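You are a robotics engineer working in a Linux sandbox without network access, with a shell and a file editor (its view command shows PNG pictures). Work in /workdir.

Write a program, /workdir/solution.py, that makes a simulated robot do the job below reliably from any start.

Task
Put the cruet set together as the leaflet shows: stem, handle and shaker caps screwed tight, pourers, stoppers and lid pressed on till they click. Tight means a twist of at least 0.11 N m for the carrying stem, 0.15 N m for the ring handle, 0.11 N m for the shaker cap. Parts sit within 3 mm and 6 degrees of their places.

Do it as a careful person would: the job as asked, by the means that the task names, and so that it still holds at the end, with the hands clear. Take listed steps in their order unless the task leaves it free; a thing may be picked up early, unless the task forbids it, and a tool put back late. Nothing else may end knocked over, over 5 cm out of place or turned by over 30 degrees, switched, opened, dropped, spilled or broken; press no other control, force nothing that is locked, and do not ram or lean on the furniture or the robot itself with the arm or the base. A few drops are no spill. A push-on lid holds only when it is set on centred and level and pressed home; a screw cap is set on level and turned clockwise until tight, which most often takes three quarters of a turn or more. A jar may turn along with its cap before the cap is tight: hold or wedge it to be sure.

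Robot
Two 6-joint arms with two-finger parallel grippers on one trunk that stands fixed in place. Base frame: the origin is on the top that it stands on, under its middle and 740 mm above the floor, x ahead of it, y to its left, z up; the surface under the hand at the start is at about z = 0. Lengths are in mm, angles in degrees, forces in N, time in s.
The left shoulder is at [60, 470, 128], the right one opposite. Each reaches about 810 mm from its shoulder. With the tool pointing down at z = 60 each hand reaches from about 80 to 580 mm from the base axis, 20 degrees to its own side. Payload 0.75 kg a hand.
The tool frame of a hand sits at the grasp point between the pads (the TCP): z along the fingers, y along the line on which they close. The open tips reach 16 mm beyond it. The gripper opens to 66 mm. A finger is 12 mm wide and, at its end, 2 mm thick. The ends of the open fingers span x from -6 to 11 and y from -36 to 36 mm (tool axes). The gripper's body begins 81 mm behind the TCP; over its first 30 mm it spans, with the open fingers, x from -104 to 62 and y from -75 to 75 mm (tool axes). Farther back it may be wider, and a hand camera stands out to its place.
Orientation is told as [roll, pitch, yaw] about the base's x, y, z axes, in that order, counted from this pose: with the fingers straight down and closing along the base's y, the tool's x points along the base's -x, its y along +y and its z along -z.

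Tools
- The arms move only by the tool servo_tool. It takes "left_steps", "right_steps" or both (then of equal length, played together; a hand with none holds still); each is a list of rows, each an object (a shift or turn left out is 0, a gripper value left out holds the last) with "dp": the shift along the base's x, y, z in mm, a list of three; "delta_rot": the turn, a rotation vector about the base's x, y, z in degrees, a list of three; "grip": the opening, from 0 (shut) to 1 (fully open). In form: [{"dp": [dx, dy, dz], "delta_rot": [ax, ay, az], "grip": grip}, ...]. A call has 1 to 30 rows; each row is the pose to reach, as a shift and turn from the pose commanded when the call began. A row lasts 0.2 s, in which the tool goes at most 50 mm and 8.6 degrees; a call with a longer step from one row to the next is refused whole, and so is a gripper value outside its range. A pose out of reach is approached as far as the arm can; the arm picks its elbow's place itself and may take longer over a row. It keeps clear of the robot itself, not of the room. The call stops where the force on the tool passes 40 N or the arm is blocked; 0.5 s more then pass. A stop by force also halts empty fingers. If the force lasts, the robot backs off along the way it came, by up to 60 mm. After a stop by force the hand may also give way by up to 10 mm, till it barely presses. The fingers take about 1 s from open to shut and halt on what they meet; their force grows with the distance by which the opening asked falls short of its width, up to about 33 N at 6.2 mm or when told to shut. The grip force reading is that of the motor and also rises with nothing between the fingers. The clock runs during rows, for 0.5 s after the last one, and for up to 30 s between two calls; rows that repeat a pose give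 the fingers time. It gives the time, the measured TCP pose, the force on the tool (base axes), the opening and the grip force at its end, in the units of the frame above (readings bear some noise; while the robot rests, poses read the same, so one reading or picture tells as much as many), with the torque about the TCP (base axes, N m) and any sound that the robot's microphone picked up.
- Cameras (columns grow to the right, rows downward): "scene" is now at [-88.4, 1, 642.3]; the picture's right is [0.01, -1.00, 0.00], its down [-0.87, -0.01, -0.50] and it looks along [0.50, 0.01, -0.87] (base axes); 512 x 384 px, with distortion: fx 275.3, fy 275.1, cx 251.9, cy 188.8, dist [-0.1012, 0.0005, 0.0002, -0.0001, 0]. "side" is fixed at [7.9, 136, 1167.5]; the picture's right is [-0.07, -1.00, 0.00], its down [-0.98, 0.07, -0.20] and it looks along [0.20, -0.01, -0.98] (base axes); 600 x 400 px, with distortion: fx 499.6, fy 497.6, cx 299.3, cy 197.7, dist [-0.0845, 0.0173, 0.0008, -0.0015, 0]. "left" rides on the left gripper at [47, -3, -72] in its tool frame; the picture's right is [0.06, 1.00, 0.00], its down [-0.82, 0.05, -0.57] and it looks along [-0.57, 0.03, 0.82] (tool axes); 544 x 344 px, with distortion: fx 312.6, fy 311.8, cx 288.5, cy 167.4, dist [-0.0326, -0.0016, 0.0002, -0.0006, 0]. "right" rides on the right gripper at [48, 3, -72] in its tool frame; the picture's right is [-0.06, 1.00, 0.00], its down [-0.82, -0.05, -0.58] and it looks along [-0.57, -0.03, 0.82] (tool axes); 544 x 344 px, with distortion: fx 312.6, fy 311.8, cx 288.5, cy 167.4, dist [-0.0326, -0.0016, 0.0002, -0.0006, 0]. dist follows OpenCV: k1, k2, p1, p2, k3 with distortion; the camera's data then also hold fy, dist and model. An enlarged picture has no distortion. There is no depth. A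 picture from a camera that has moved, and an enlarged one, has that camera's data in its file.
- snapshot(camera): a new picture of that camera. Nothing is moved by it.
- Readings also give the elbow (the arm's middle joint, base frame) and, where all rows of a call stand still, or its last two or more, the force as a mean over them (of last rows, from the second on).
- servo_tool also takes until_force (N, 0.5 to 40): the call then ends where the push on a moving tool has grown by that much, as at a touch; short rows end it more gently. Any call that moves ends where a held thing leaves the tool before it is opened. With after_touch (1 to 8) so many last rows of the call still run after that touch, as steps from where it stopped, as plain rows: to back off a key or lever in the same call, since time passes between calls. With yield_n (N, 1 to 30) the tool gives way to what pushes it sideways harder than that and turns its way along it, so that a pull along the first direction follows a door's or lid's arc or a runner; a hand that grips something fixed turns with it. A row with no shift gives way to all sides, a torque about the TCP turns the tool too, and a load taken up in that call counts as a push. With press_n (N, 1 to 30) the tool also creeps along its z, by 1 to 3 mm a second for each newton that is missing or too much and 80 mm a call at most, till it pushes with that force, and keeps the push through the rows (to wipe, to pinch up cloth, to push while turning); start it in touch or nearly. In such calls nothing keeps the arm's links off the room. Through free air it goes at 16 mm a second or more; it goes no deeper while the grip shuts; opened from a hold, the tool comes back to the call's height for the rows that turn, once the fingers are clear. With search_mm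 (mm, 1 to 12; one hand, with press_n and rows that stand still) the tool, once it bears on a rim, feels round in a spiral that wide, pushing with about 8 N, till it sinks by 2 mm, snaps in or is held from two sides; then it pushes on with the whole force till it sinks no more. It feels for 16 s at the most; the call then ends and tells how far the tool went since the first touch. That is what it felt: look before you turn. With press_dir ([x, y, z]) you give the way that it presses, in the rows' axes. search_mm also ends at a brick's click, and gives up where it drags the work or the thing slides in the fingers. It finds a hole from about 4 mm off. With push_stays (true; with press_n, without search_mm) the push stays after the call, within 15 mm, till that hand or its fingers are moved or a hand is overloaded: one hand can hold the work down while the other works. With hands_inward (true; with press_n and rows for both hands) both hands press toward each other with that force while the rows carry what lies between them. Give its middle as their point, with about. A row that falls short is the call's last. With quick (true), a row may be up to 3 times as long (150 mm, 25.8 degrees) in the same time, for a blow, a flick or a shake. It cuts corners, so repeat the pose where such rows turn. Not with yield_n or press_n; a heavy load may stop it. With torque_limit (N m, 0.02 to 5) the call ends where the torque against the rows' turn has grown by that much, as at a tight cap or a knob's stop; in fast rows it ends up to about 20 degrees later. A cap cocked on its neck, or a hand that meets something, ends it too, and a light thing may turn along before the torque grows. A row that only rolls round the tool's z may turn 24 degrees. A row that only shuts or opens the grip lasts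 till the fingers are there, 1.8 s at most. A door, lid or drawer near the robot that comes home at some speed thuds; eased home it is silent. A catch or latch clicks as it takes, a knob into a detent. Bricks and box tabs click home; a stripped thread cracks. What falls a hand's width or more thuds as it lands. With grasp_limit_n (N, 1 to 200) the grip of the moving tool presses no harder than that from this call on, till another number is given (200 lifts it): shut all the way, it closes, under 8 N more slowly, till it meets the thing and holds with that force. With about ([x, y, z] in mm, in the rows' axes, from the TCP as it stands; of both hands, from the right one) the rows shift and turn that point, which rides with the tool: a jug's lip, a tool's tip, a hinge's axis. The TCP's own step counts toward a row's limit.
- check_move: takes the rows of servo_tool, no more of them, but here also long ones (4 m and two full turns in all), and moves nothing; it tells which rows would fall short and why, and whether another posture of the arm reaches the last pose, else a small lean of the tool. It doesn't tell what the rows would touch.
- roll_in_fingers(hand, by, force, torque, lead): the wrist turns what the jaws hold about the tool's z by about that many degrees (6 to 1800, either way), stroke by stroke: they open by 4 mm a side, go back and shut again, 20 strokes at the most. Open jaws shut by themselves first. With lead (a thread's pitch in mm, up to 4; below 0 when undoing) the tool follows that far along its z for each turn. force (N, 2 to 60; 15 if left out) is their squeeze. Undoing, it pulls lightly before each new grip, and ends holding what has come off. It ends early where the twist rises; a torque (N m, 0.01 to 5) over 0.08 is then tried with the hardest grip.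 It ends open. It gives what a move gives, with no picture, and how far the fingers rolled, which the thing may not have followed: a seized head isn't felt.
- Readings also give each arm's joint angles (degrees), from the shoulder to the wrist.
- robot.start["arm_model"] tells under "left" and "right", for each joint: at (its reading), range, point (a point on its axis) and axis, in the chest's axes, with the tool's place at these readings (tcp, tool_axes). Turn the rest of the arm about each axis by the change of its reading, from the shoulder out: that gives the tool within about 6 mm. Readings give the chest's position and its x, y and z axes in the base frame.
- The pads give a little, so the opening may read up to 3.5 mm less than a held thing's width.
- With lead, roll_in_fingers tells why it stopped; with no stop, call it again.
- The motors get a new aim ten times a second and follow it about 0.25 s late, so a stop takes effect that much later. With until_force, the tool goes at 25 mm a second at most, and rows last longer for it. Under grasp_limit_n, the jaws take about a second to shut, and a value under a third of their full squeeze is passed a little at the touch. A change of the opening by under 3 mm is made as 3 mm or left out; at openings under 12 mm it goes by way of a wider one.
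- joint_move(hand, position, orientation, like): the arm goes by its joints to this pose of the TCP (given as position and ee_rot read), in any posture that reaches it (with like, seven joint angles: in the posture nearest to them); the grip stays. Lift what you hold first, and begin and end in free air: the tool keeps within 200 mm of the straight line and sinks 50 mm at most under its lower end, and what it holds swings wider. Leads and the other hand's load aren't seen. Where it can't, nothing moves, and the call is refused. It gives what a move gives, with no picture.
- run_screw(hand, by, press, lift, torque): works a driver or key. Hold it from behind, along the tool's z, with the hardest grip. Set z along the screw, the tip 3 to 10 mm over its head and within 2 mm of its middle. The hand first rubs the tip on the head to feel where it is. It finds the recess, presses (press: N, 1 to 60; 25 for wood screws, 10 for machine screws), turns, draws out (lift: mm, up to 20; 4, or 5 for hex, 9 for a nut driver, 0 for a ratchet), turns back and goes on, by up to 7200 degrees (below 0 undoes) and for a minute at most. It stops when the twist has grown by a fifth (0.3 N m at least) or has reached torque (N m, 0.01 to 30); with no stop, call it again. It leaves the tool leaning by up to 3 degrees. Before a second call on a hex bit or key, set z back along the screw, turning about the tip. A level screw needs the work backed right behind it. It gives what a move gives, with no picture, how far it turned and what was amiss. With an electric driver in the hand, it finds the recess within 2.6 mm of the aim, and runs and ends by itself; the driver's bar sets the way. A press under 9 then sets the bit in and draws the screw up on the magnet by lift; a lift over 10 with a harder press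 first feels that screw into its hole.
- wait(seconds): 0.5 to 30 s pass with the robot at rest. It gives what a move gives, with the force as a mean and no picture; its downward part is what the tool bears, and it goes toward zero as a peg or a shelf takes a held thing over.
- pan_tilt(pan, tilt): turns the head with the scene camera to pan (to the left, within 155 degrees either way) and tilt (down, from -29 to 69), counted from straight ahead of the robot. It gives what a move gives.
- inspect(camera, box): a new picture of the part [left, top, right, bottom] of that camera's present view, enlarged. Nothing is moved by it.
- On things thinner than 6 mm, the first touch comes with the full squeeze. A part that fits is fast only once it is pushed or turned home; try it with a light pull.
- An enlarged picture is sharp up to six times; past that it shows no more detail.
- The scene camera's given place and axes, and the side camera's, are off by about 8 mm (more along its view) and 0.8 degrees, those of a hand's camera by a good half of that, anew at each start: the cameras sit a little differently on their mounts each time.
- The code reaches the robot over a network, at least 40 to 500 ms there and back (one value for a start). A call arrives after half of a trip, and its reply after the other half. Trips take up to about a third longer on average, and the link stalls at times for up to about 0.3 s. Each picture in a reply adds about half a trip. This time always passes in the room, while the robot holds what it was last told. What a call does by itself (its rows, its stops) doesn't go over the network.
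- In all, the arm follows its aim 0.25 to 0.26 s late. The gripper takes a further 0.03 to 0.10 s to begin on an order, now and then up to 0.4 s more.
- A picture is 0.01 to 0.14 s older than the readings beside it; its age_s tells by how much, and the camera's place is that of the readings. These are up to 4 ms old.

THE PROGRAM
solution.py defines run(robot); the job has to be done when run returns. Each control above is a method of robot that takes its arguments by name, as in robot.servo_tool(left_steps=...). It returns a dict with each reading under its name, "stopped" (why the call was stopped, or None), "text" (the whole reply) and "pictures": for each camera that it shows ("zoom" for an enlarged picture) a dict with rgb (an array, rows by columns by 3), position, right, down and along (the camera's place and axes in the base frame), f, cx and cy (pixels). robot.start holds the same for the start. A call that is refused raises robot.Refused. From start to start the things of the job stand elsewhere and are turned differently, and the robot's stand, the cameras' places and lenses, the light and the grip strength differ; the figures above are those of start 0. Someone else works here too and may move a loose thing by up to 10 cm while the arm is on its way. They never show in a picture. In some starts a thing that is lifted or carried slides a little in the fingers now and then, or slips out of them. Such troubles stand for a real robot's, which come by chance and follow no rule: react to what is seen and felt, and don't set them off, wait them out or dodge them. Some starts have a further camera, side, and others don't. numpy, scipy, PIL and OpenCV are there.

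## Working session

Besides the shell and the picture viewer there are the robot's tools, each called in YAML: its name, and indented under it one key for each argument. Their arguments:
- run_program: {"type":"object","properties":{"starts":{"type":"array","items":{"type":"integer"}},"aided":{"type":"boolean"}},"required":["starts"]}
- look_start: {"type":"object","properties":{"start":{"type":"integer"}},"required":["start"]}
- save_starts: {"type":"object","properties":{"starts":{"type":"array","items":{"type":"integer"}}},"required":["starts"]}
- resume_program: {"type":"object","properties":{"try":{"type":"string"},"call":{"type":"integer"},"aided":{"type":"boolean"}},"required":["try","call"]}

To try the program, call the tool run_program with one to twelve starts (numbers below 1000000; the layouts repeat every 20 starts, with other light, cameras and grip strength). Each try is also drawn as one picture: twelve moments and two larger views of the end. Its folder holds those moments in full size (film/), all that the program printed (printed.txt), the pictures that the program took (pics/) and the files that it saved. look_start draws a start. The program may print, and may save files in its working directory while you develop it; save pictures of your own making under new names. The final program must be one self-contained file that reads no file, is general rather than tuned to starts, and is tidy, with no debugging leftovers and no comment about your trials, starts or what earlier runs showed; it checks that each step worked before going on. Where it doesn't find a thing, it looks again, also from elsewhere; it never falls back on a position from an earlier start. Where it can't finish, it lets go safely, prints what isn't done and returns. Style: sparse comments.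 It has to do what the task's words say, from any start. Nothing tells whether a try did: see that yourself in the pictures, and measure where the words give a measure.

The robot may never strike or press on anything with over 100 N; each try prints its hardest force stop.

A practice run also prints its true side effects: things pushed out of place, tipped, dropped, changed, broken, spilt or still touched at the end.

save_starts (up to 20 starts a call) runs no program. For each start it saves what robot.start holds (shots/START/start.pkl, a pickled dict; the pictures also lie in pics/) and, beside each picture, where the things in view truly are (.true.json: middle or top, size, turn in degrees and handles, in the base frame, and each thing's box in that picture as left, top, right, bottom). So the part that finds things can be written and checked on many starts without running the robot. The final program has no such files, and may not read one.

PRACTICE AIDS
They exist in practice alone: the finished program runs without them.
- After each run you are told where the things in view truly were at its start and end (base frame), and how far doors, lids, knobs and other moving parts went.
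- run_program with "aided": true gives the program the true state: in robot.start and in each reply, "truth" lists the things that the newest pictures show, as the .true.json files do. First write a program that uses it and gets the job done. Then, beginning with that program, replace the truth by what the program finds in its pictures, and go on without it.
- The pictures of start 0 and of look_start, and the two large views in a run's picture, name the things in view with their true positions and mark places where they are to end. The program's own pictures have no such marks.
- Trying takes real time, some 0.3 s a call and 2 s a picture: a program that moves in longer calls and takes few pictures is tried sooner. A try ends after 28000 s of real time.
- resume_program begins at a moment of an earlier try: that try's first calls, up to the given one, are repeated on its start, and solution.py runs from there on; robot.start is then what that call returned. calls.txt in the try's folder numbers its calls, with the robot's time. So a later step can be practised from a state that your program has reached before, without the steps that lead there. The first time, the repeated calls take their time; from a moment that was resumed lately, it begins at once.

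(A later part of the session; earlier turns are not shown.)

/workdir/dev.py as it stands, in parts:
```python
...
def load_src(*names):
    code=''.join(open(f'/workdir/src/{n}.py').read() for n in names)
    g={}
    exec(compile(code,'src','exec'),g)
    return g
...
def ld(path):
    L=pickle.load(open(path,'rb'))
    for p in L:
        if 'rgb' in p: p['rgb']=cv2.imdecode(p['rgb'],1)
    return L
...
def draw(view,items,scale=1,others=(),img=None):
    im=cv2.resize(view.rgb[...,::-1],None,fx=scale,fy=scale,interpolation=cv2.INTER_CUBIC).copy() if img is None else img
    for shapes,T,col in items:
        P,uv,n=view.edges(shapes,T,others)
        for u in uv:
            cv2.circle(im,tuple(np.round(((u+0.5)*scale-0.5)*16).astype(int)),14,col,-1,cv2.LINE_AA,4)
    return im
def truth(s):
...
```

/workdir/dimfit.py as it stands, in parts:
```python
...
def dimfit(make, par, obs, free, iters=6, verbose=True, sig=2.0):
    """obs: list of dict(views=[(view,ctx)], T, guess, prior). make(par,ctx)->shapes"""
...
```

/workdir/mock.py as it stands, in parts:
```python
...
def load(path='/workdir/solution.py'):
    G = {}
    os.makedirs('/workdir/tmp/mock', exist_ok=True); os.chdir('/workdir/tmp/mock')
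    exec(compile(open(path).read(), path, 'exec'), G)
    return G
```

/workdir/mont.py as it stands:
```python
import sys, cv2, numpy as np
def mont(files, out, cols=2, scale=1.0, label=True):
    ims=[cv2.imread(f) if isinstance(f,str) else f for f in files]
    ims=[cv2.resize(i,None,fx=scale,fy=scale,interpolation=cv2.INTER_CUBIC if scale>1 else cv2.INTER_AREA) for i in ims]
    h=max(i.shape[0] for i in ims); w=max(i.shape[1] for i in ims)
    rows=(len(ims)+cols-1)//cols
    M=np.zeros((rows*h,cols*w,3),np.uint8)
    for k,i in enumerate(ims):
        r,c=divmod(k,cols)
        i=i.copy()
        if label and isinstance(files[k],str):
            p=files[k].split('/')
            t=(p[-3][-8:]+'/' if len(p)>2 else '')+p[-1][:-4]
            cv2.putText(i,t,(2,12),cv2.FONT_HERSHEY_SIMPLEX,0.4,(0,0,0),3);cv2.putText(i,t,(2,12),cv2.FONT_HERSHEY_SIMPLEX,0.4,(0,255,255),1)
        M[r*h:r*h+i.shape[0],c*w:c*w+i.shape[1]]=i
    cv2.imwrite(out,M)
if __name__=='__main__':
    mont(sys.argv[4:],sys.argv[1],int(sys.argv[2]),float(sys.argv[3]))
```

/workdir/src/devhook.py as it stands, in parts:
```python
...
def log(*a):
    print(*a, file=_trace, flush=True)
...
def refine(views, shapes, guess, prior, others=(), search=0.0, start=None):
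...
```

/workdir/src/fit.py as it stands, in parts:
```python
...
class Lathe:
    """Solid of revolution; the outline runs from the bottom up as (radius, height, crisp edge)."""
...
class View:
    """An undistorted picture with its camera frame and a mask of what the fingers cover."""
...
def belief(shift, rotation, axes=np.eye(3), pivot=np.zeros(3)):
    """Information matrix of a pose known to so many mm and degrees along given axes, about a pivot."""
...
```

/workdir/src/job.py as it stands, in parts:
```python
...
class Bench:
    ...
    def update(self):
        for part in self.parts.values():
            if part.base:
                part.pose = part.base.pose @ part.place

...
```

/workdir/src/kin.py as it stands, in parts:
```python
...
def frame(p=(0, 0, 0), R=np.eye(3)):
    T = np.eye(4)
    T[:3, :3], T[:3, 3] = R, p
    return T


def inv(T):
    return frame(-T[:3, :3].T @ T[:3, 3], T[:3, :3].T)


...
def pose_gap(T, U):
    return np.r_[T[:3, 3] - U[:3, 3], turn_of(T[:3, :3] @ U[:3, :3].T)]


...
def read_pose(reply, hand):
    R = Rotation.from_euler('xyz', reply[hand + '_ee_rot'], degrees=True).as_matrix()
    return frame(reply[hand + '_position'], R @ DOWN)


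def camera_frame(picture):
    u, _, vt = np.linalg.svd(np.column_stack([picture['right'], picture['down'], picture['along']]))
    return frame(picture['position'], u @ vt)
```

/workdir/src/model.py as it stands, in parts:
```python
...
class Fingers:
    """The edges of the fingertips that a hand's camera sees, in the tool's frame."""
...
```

View /workdir/tmp/a.png

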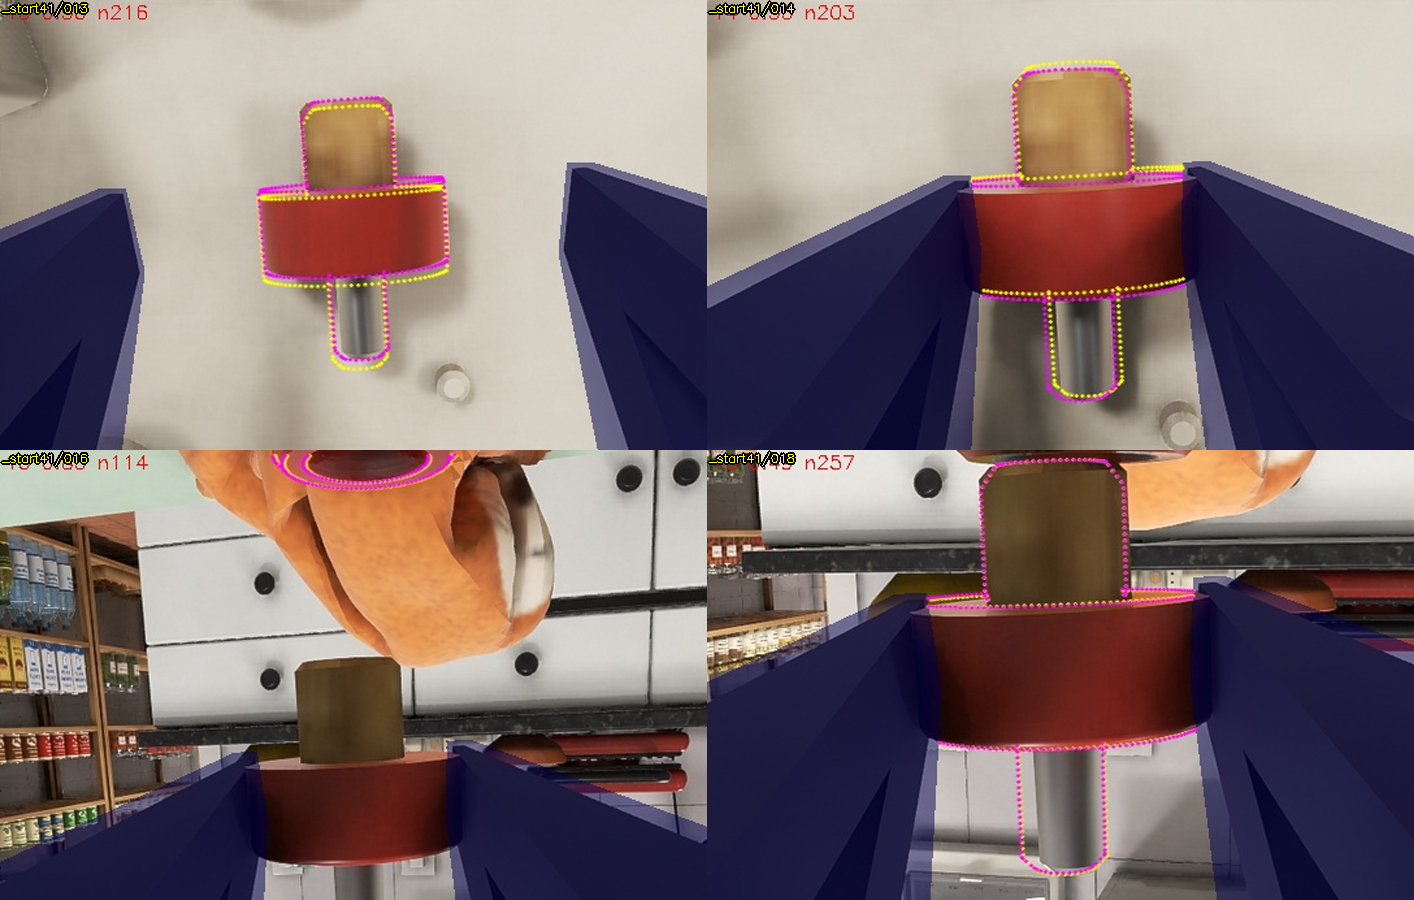

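View /workdir/tmp/b.png

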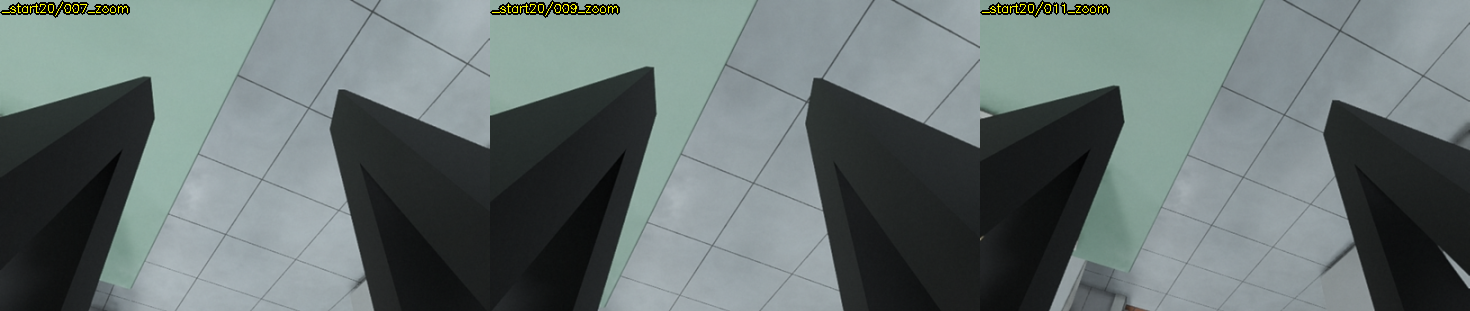

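```bash
cd /workdir; cat runs/018_start20/pics/007_zoom.json; cat > tmp/f1.py <<'E'
from dev import *
G=load_src('kin','fit','model'); globals().update(G)
import json
def pic(run,n):
    p=json.load(open(f'runs/{run}/pics/{n}.json')); p['rgb']=cv2.imread(f'runs/{run}/pics/{n}.png')[...,::-1].copy(); return p
run='018_start20'
st=pickle.load(open('shots/0/start.pkl','rb'))
nominal=inv(read_pose(st,'left'))@camera_frame(st['pictures']['left']); print(nominal)
ims=[]
for n,w in (('007_zoom',40),('009_zoom',30),('011_zoom',52.1)):
    p=pic(run,n); v=View(p,nominal)
    fs=[refine([v],[Fingers(w)],np.eye(4),belief(6,0.5),search=14,start=frame(dz*Z)) for dz in (-12,-6,0,6,12)]
    for f in fs: print(round(f.share,2),f.count,pose_gap(f.pose,np.eye(4)))
    f=max(fs,key=lambda f:f.share)
    ims.append(draw(v,[([Fingers(w)],np.eye(4),(0,255,255)),([Fingers(w)],f.pose,(255,0,255))]))
mont(ims,'tmp/a.png',3,1.0)
E
python3 - < tmp/f1.py
```

```text
{"position": [205.0, 520.5, 313.1], "right": [-0.3985, 0.9172, 0.002], "down": [0.7477, 0.3237, 0.5797], "along": [0.5311, 0.2325, -0.8148], "f": 419.9, "cx": 274.4, "cy": 169.9, "age_s": 0.115}[[  0.06  -0.82  -0.57  47.98]
 [  1.     0.05   0.03  -2.52]
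 [  0.    -0.57   0.82 -71.44]
 [  0.     0.     0.     1.  ]]
0.99 186 [  5.65  -0.83 -13.82  -0.12   0.05   0.47]
0.65 166 [ 2.86 -2.44 -6.11  0.1  -0.33 -0.72]
0.62 164 [ 2.35 -2.72 -4.73  0.22 -0.41 -0.87]
0.58 158 [ 1.61 -3.14 -2.74  0.39 -0.5  -1.08]
0.45 130 [-5.76  5.03 12.34 -0.13  0.08  0.06]
0.99 206 [  5.67  -0.83 -13.88  -0.11   0.05   0.52]
0.69 198 [ 4.05 -1.51 -9.55 -0.13 -0.08 -0.28]
0.64 190 [ 3.13 -1.87 -7.16  0.05 -0.27 -0.58]
0.61 186 [ 2.56 -2.09 -5.7   0.15 -0.37 -0.73]
0.47 158 [-4.64  3.13  9.71 -0.19  0.08  0.01]
0.99 162 [  5.57  -0.82 -13.64  -0.15   0.05   0.42]
0.67 148 [ 3.76 -2.22 -8.36  0.03 -0.2  -0.34]
0.54 136 [ 1.37 -3.98 -1.52  0.21 -0.49 -1.17]
0.46 126 [-2.45 -5.72  5.86 -0.04 -0.08  0.05]
0.46 124 [-3.15 -6.17  7.62 -0.02 -0.1  -0.02]
```

View /workdir/tmp/a.png

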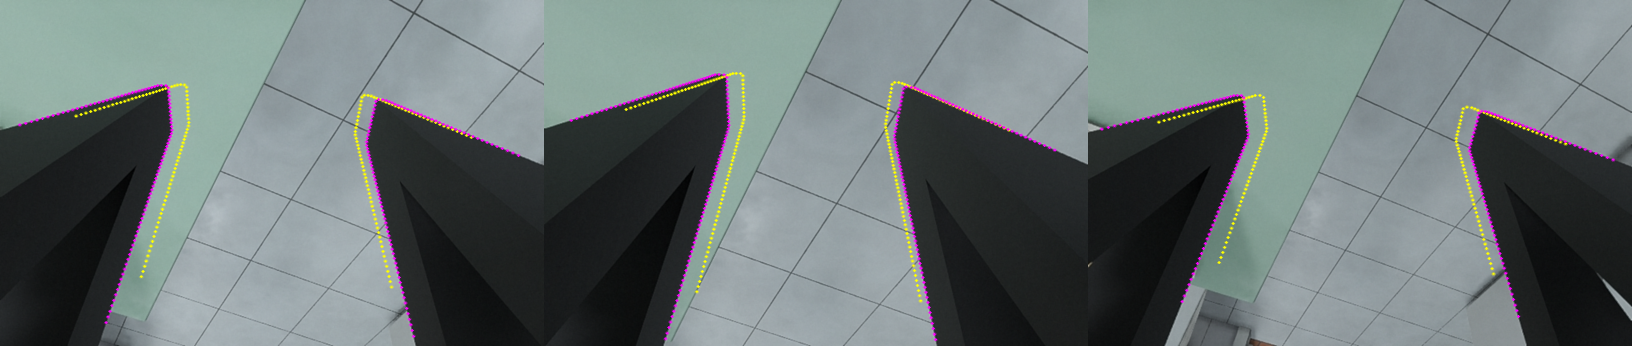

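```bash
cd /workdir; python3 mont.py tmp/a.png 3 1.0 runs/018_start43/fits/{021,022,027}.jpg runs/018_start41/fits/{007,011,012}.jpg runs/018_start103/fits/{013,024,026}.jpg runs/018_start63/fits/{007,011,016}.jpg; ls runs/*/fits/*.pkl | cut -d/ -f2 | uniq -c
```

```text
      5 013_start0
     43 016_start0
     28 018_start103
     24 018_start41
     28 018_start43
     20 018_start63
```

View /workdir/tmp/a.png

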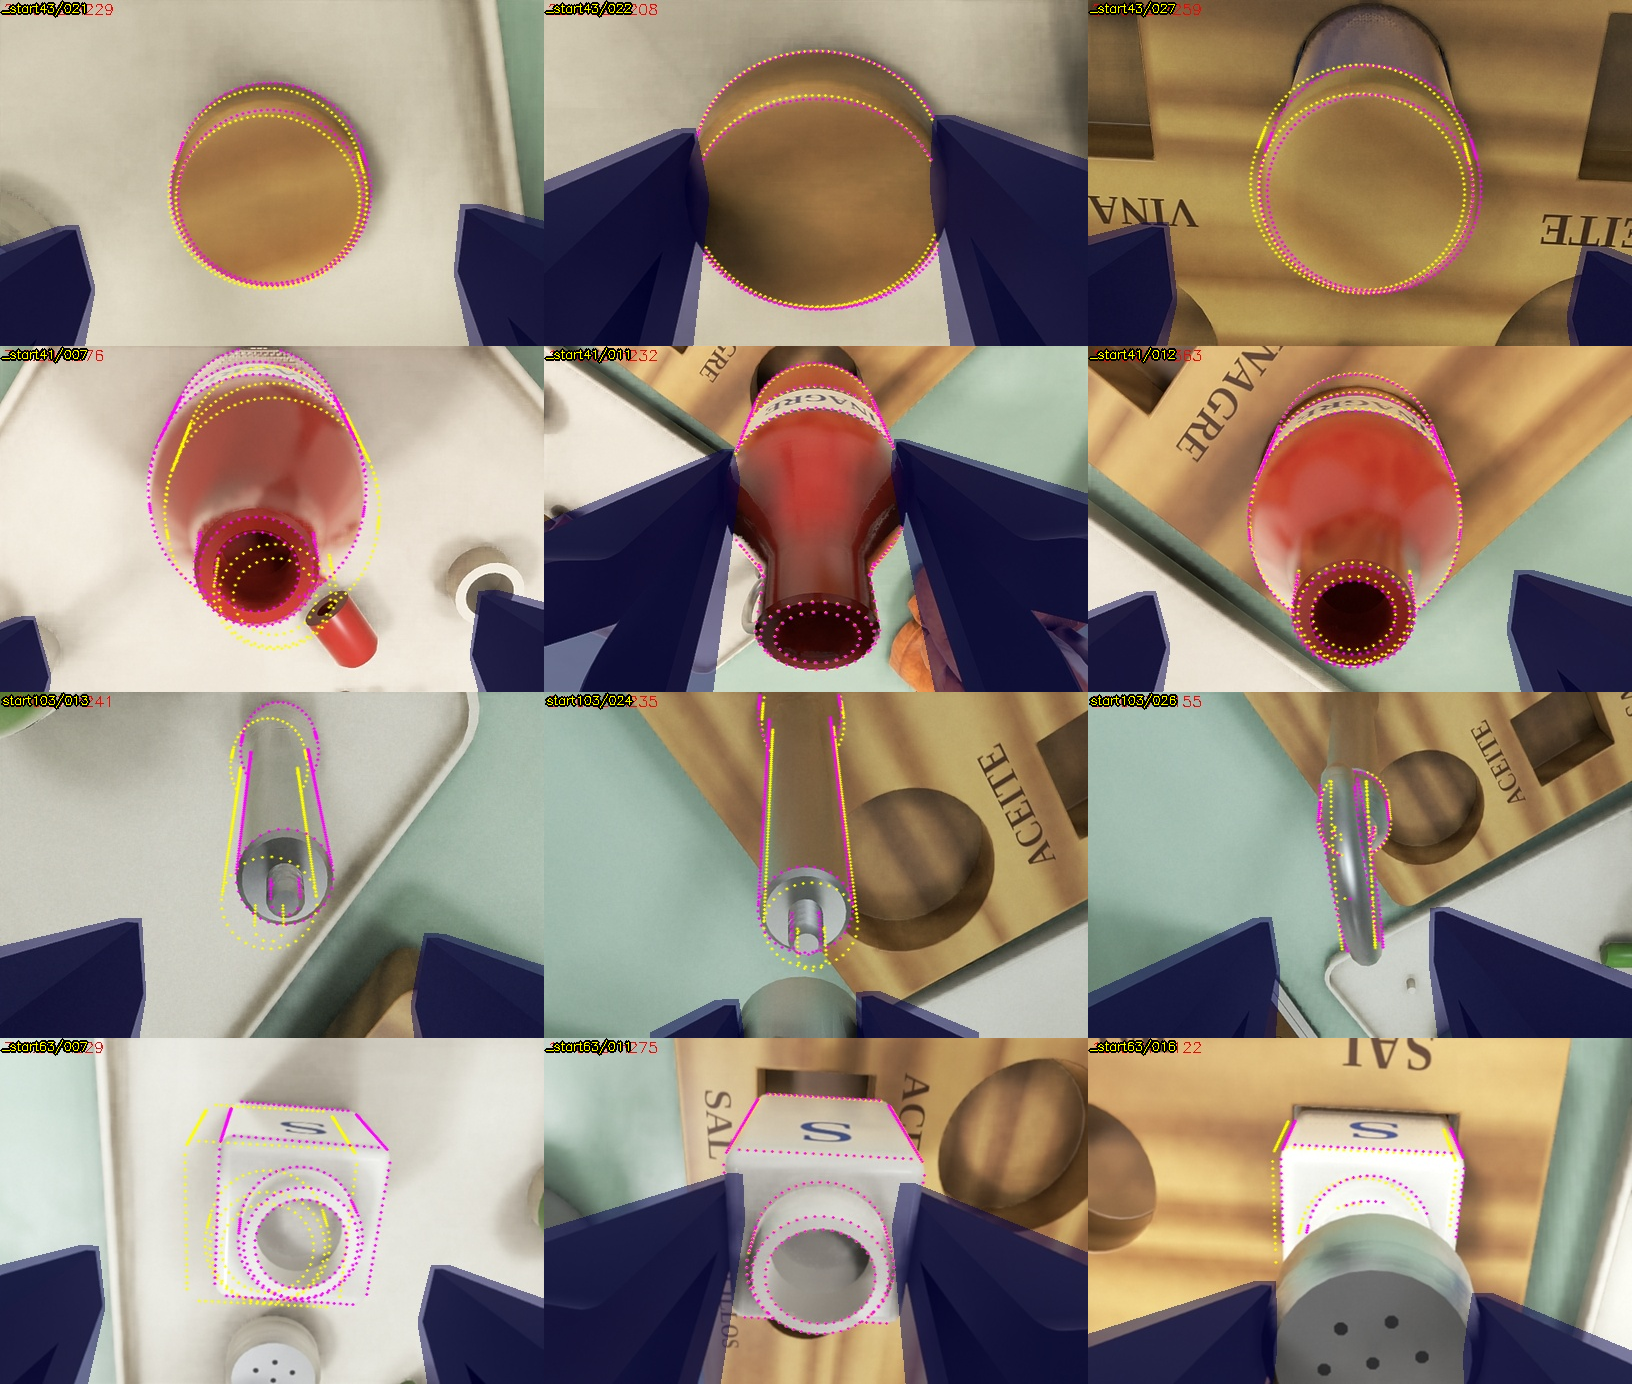

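```bash
cd /workdir; cat > tmp/f2.py <<'E'
from dev import *
import collections
S=collections.defaultdict(set)
for s in range(20):
    for t in truth(s):
        S[t['name']].add((tuple(t['size']),tuple(t['foot_top_z']),t['tilt']))
for k,v in S.items(): print(k,sorted(v)[:7])
L=ld('runs/005_start0/log.pkl'); print(len(L),[ (p.get('tag'),p.get('cam')) for p in L][:80]); print(L[5].keys())
E
python3 - < tmp/f2.py
```

```text
cruet block [((210.0, 150.0, 46.0), (0.0, 46.0), 0)]
oil cruet [((55.0, 55.0, 105.0), (4.0, 109.0), 0)]
vinegar cruet [((49.0, 49.0, 92.0), (4.0, 96.0), 0)]
salt shaker [((34.0, 34.0, 62.0), (4.0, 66.0), 0)]
pepper shaker [((34.0, 34.0, 62.0), (4.0, 66.0), 0)]
toothpick pot [((33.0, 33.0, 70.0), (4.0, 74.0), 0)]
carrying stem [((22.0, 22.0, 130.0), (4.0, 134.0), 0)]
ring handle [((46.0, 18.0, 60.0), (4.0, 64.0), 0)]
oil pourer [((27.0, 27.0, 37.0), (-2.0, 36.0), 92), ((27.0, 27.0, 37.0), (-1.0, 36.0), 92), ((27.0, 27.0, 37.0), (1.0, 33.0), 92), ((27.0, 27.0, 37.0), (3.0, 31.0), 92), ((27.0, 27.0, 37.0), (5.0, 42.0), 0)]
oil stopper [((16.0, 16.0, 22.0), (2.0, 22.0), 90), ((16.0, 16.0, 22.0), (4.0, 20.0), 90), ((16.0, 16.0, 22.0), (4.0, 26.0), 0)]
vinegar pourer [((27.0, 27.0, 37.0), (-2.0, 36.0), 92), ((27.0, 27.0, 37.0), (1.0, 33.0), 92), ((27.0, 27.0, 37.0), (3.0, 31.0), 92), ((27.0, 27.0, 37.0), (5.0, 42.0), 0)]
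vinegar stopper [((16.0, 16.0, 22.0), (2.0, 22.0), 90), ((16.0, 16.0, 22.0), (4.0, 20.0), 90), ((16.0, 16.0, 22.0), (4.0, 26.0), 0)]
shaker cap [((31.0, 31.0, 14.0), (4.0, 19.0), 0)]
toothpick lid [((34.0, 34.0, 19.0), (4.0, 23.0), 0)]
parts tray [((210.0, 270.0, 17.0), (0.0, 17.0), 0)]
66 [('full', 'scene'), ('block', 'scene'), ('tray', 'scene'), ('tray', 'scene'), ('oil cruet full', 'left'), ('oil cruet', 'left'), ('salt shaker full', 'left'), ('salt shaker', 'left'), ('toothpick pot full', 'left'), ('toothpick pot', 'left'), ('carrying stem full', 'left'), ('carrying stem', 'left'), ('oil pourer full', 'left'), ('oil pourer', 'left'), ('oil stopper full', 'left'), ('oil stopper', 'left'), ('shaker cap full', 'left'), ('shaker cap', 'left'), ('blockview', 'left'), ('blockview', 'left'), ('blockview', 'left'), ('blockview', 'left'), ('blockview', 'left'), ('blockview', 'left'), ('blockview', 'left'), ('blockview', 'left'), ('blockview', 'left'), ('blockview', 'left'), ('blockview', 'left'), ('blockview', 'left'), ('blockview', 'left'), ('fingers', 'left'), ('fingers', 'left'), ('fingers', 'left'), ('fingers', 'left'), ('vinegar cruet full', 'right'), ('vinegar cruet', 'right'), ('pepper shaker full', 'right'), ('pepper shaker', 'right'), ('ring handle full', 'right'), ('ring handle', 'right'), ('vinegar pourer full', 'right'), ('vinegar pourer', 'right'), ('vinegar stopper full', 'right'), ('vinegar stopper', 'right'), ('shaker cap full', 'right'), ('shaker cap', 'right'), ('toothpick lid full', 'right'), ('toothpick lid', 'right'), ('blockview', 'right'), ('blockview', 'right'), ('blockview', 'right'), ('blockview', 'right'), ('blockview', 'right'), ('blockview', 'right'), ('blockview', 'right'), ('blockview', 'right'), ('blockview', 'right'), ('blockview', 'right'), ('blockview',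 'right'), ('blockview', 'right'), ('blockview', 'right'), ('fingers', 'right'), ('fingers', 'right'), ('fingers', 'right'), ('fingers', 'right')]
dict_keys(['position', 'right', 'down', 'along', 'f', 'cx', 'cy', 'age_s', 'rgb', 'cam', 'tag', 'box', 'read'])
```

```bash
cd /workdir; cat > tmp/f3.py <<'E'
from dimfit import *
G=load_src('kin','fit','model'); globals().update({k:v for k,v in G.items() if k.isupper()})
import glob
def obs_of(kind,runs='runs/01[68]*',minshare=0.4):
    out=[]
    for f in sorted(glob.glob(runs+'/fits/*.pkl')):
        d=pickle.load(open(f,'rb'))
        if d['kind']==[kind] and d['share']>minshare:
            v=View(dict(rgb=cv2.imdecode(d['jpg'],1),f=d['f'],cx=d['centre'][0]+.5,cy=d['centre'][1]+.5),d['camera']); v.covered=cv2.imdecode(d['covered'],0)
            out.append(dict(views=[(v,None)],T=d['pose'],guess=d['pose'],prior=d['prior'],others=[(G[k].shapes,T) for k,T in d['others']],f=f))
    return out
def show(obs,make,par,name,n=6):
    ims=[draw(o['views'][0][0],[(make(par,None),o['T'],(255,0,255))],others=o['others']) for o in obs[::max(1,len(obs)//n)][:n]]
    mont(ims,name,3,1.0)
def pourer(p,c): return [Lathe([(p['r0'],0,0),(p['rc'],p['zc'],0),(p['rc2'],p['z1'],0),(13.4-p['b'],p['z1'],0),(13.4,p['z1']+p['b'],0),(13.4,p['z2']-p['b'],0),(13.4-p['b'],p['z2'],0),(p['rs'],p['z2'],1),(p['rs'],p['H']-.7,0),(p['rs']-.7,p['H'],1)])]
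def vinegar(p,c):
    r=24.3;neck=p['neck'];rise=p['nz']-p['sz']
    curve=[(r+(neck-r)*k,p['sz']+rise*t,0) for t,k in ((0,0),(0.24,p['k1']/20),(0.55,p['k2']/20),(0.77,p['k3']/20),(1,1))]
    return [Lathe([(r-1.5,0,0),(r,1.5,0),*curve,(neck,p['H']-5,0),(p['lip'],p['H']-4,0),(p['lip'],p['H']-1,0),(p['lip']-1,p['H'],0)],rings=[(p['bore'],p['H']),(r+.1,p['l0']),(r+.1,p['l1'])])]
def oil(p,c):
    r=27.3;neck=p['neck'];rise=p['nz']-p['sz']
    curve=[(r+(neck-r)*k,p['sz']+rise*t,0) for t,k in ((0,0),(0.24,p['k1']/20),(0.55,p['k2']/20),(0.77,p['k3']/20),(1,1))]
    return [Lathe([(r-1.5,0,0),(r,1.5,0),*curve,(neck,p['H']-5,0),(p['lip'],p['H']-4,0),(p['lip'],p['H']-1,0),(p['lip']-1,p['H'],0)],rings=[(p['bore'],p['H']),(r+.1,p['l0']),(r+.1,p['l1'])])]
def stem(p,c): return [Lathe([(11,0,0),(11,p['z0'],0),(p['r'],p['z1'],0),(p['r'],p['z2']-.6,0),(p['r']-.6,p['z2'],1),(p['rs'],p['z2'],1),(p['rs'],129.4,0),(p['rs']-.6,130,1)])]
def lid(p,c): return [Lathe([(12.5,0,0),(12.5,p['z0'],0),(17,p['z0'],1),(17,19-p['b'],0),(17-p['b']*.3,19-p['b']*.3,0),(17-p['b'],19,0)])]
if __name__=='__main__':
  for kind,make,par in (('POURER',pourer,dict(r0=4.9,rc=6.4,zc=2,rc2=6.4,z1=11.7,z2=23.3,b=.5,rs=3.3,H=37)),
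      ('VINEGAR',vinegar,dict(neck=10.8,nz=78.3,sz=50,k1=1.8,k2=10.4,k3=16.6,H=92,lip=11,bore=7.3,l0=28,l1=46)),
      ('OIL',oil,dict(neck=12.4,nz=92.6,sz=62,k1=1.8,k2=10.4,k3=16.6,H=105,lip=12.6,bore=8.8,l0=44,l1=63)),
      ('STEM',stem,dict(z0=13.5,z1=18.5,r=8,z2=120,rs=2.5)),('LID',lid,dict(z0=8,b=1.5))):
    obs=obs_of(kind); print(kind,len(obs))
    if not obs: continue
    free=[k for k in par if not (k=='H' and kind!='POURER')]
    par=dimfit(make,par,obs[:12],free); show(obs[:12],make,par,f'tmp/d_{kind}.png')
E
time python3 - < tmp/f3.py; python3 mont.py tmp/a.png 1 1.0 tmp/d_POURER.png tmp/d_VINEGAR.png
```

```text
POURER 11
share 0.74 r0=5.50(0.11) rc=6.58(0.04) zc=1.10(0.11) rc2=6.58(0.04) z1=11.98(0.09) z2=23.25(0.13) b=0.58(0.16) rs=3.16(0.03) H=37.30(0.17)
VINEGAR 21
share 0.75 neck=10.77(0.03) nz=82.16(0.56) sz=50.45(0.25) k1=2.18(0.16) k2=11.26(0.57) k3=18.99(0.16) lip=10.74(0.03) bore=7.48(0.02) l0=30.04(0.37) l1=47.68(0.30)
OIL 5
share 0.65 neck=12.37(0.07) nz=92.38(0.46) sz=62.54(0.10) k1=1.83(0.10) k2=10.41(2.00) k3=16.91(0.32) lip=12.29(0.04) bore=9.01(0.03) l0=44.13(0.74) l1=62.61(0.07)
STEM 15
share 0.75 z0=13.99(0.45) z1=18.71(1.50) r=7.98(0.03) z2=120.33(0.19) rs=2.89(0.05)
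LID 7
share 0.83 z0=7.83(0.32) b=1.70(0.32)
real	0m7.692s
user	0m7.585s
sys	0m0.155s
```

View /workdir/tmp/a.png

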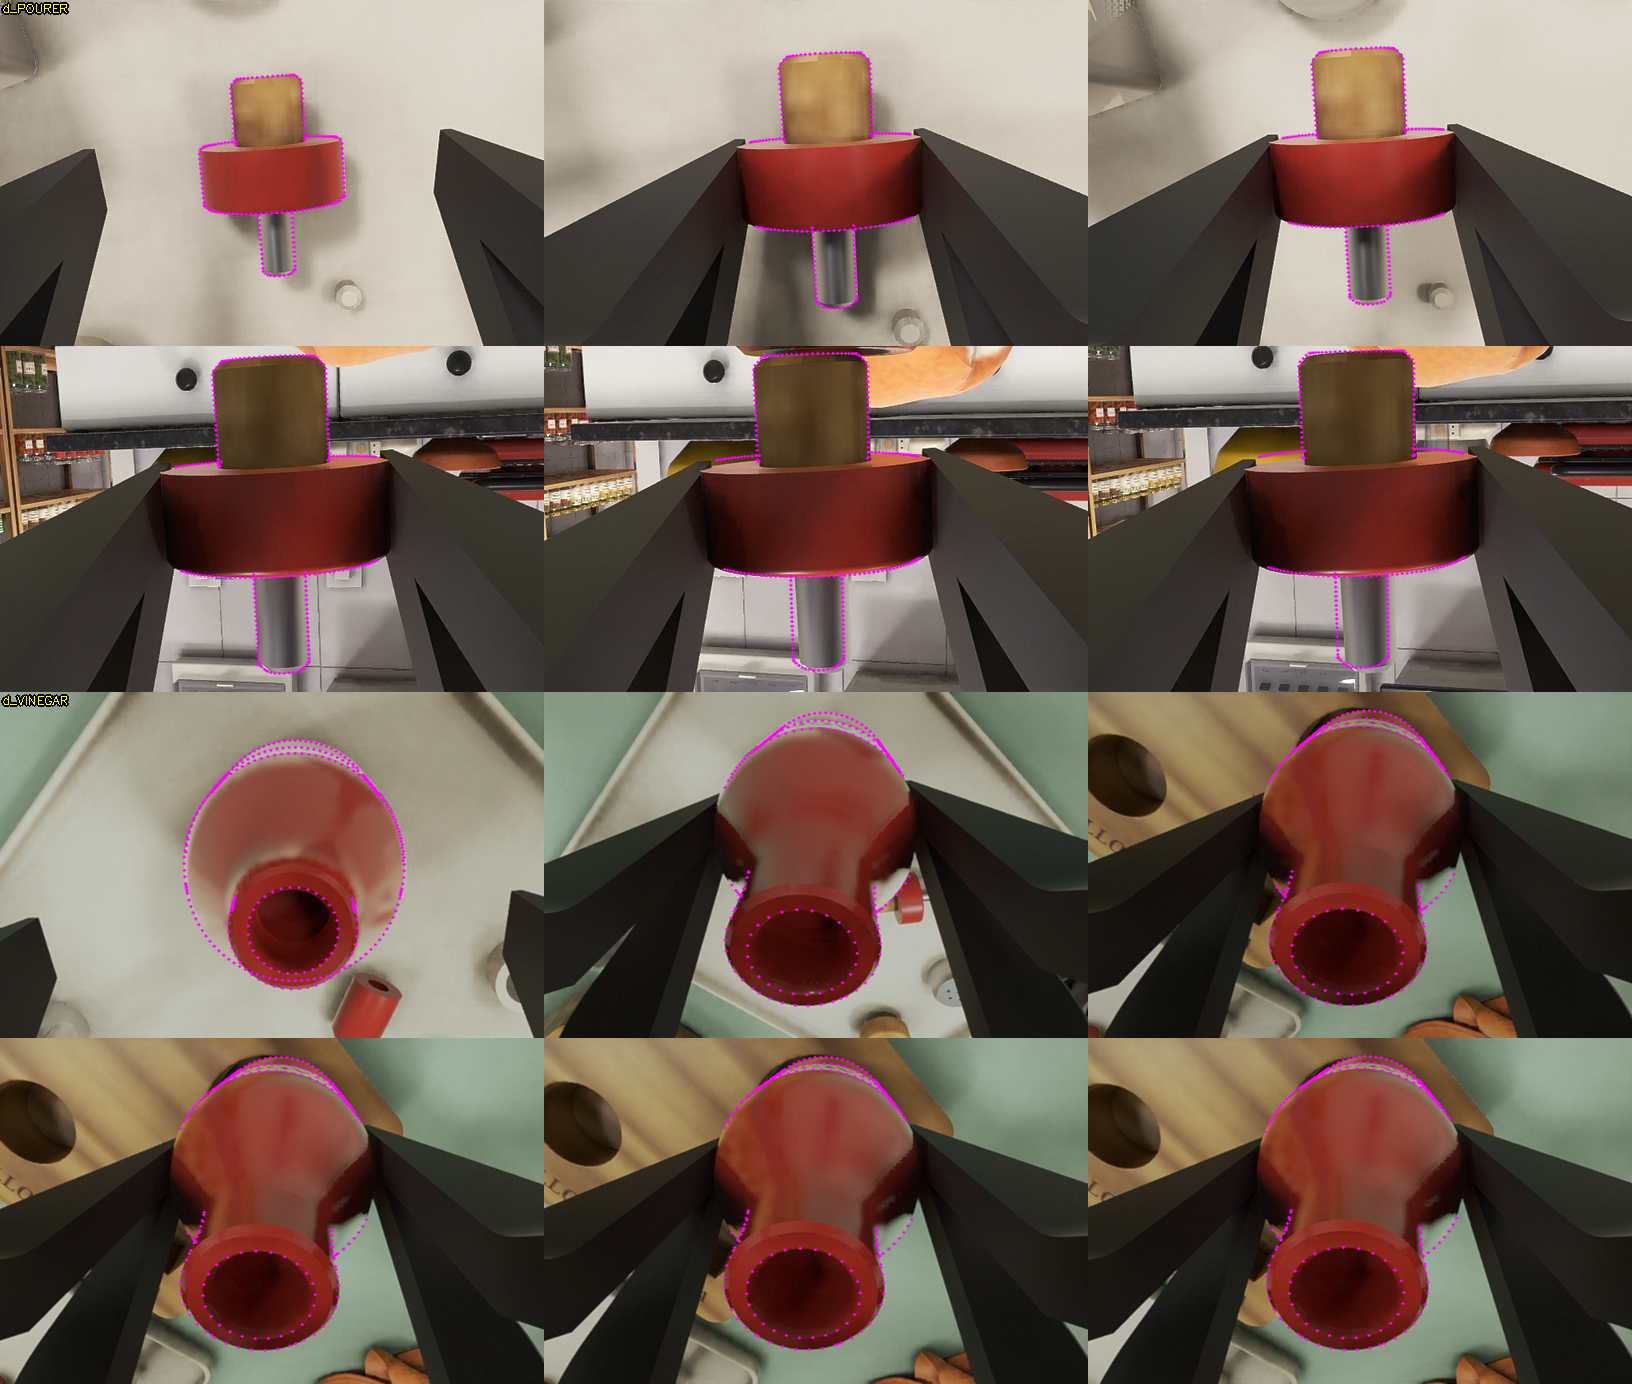

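```bash
cd /workdir; cat > tmp/f4.py <<'E'
exec(open('tmp/f3.py').read().split("if __name__")[0])
def bott(r,H):
    def make(p,c):
        neck=p['neck'];rise=p['nz']-p['sz']
        curve=[(r+(neck-r)*k,p['sz']+rise*t,0) for t,k in ((0,0),(0.24,p['k1']/20),(0.55,p['k2']/20),(0.77,p['k3']/20),(1,1))]
        return [Lathe([(r-1.5,0,0),(r,1.5,0),*curve,(neck,H-p['h']-1,0),(p['lip'],H-p['h'],0),(p['lip'],H-1,0),(p['lip']-.8,H,0)],rings=[(p['bore'],H),(r+.1,p['l0']),(r+.1,p['l1'])])]
    return make
for kind,make,par in (('VINEGAR',bott(24.2,92),dict(neck=9.6,nz=78.3,sz=50,k1=1.8,k2=10.4,k3=16.6,h=4,lip=10.9,bore=7.5,l0=29,l1=47)),
      ('OIL',bott(27.2,105),dict(neck=11.1,nz=92.6,sz=62,k1=1.8,k2=10.4,k3=16.6,h=4,lip=12.4,bore=9,l0=44,l1=63))):
    obs=obs_of(kind); obs=obs[:4]+obs[-6:] if len(obs)>6 else obs
    par=dimfit(make,par,obs,list(par)); show(obs,make,par,f'tmp/d_{kind}.png',3)
ims=[]
for s in (0,1,2):
    for p in ld(f'runs/005_start{s}/log.pkl'):
        if p['tag'] in ('oil pourer','oil stopper'): ims.append(p['rgb'][...,::-1].copy())
mont(ims,'tmp/b.png',3,1.0)
E
python3 - < tmp/f4.py; python3 mont.py tmp/a.png 1 1.0 tmp/d_OIL.png tmp/d_VINEGAR.png; python3 -c "
import cv2,numpy as np
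cv2.imwrite('tmp/a.png',np.vstack([cv2.imread('tmp/a.png'),cv2.imread('tmp/b.png')]))"
```

```text
share 0.67 neck=9.68(0.08) nz=79.87(0.66) sz=50.18(0.20) k1=1.91(0.13) k2=11.40(0.46) k3=17.55(0.28) h=4.23(0.21) lip=10.77(0.03) bore=7.52(0.03) l0=31.16(0.25) l1=46.63(0.23)
share 0.62 neck=11.58(0.10) nz=91.99(1.02) sz=62.74(0.07) k1=1.76(0.10) k2=10.40(2.00) k3=16.98(0.48) h=4.29(0.29) lip=12.24(0.04) bore=9.00(0.03) l0=43.94(1.04) l1=62.92(0.10)
```

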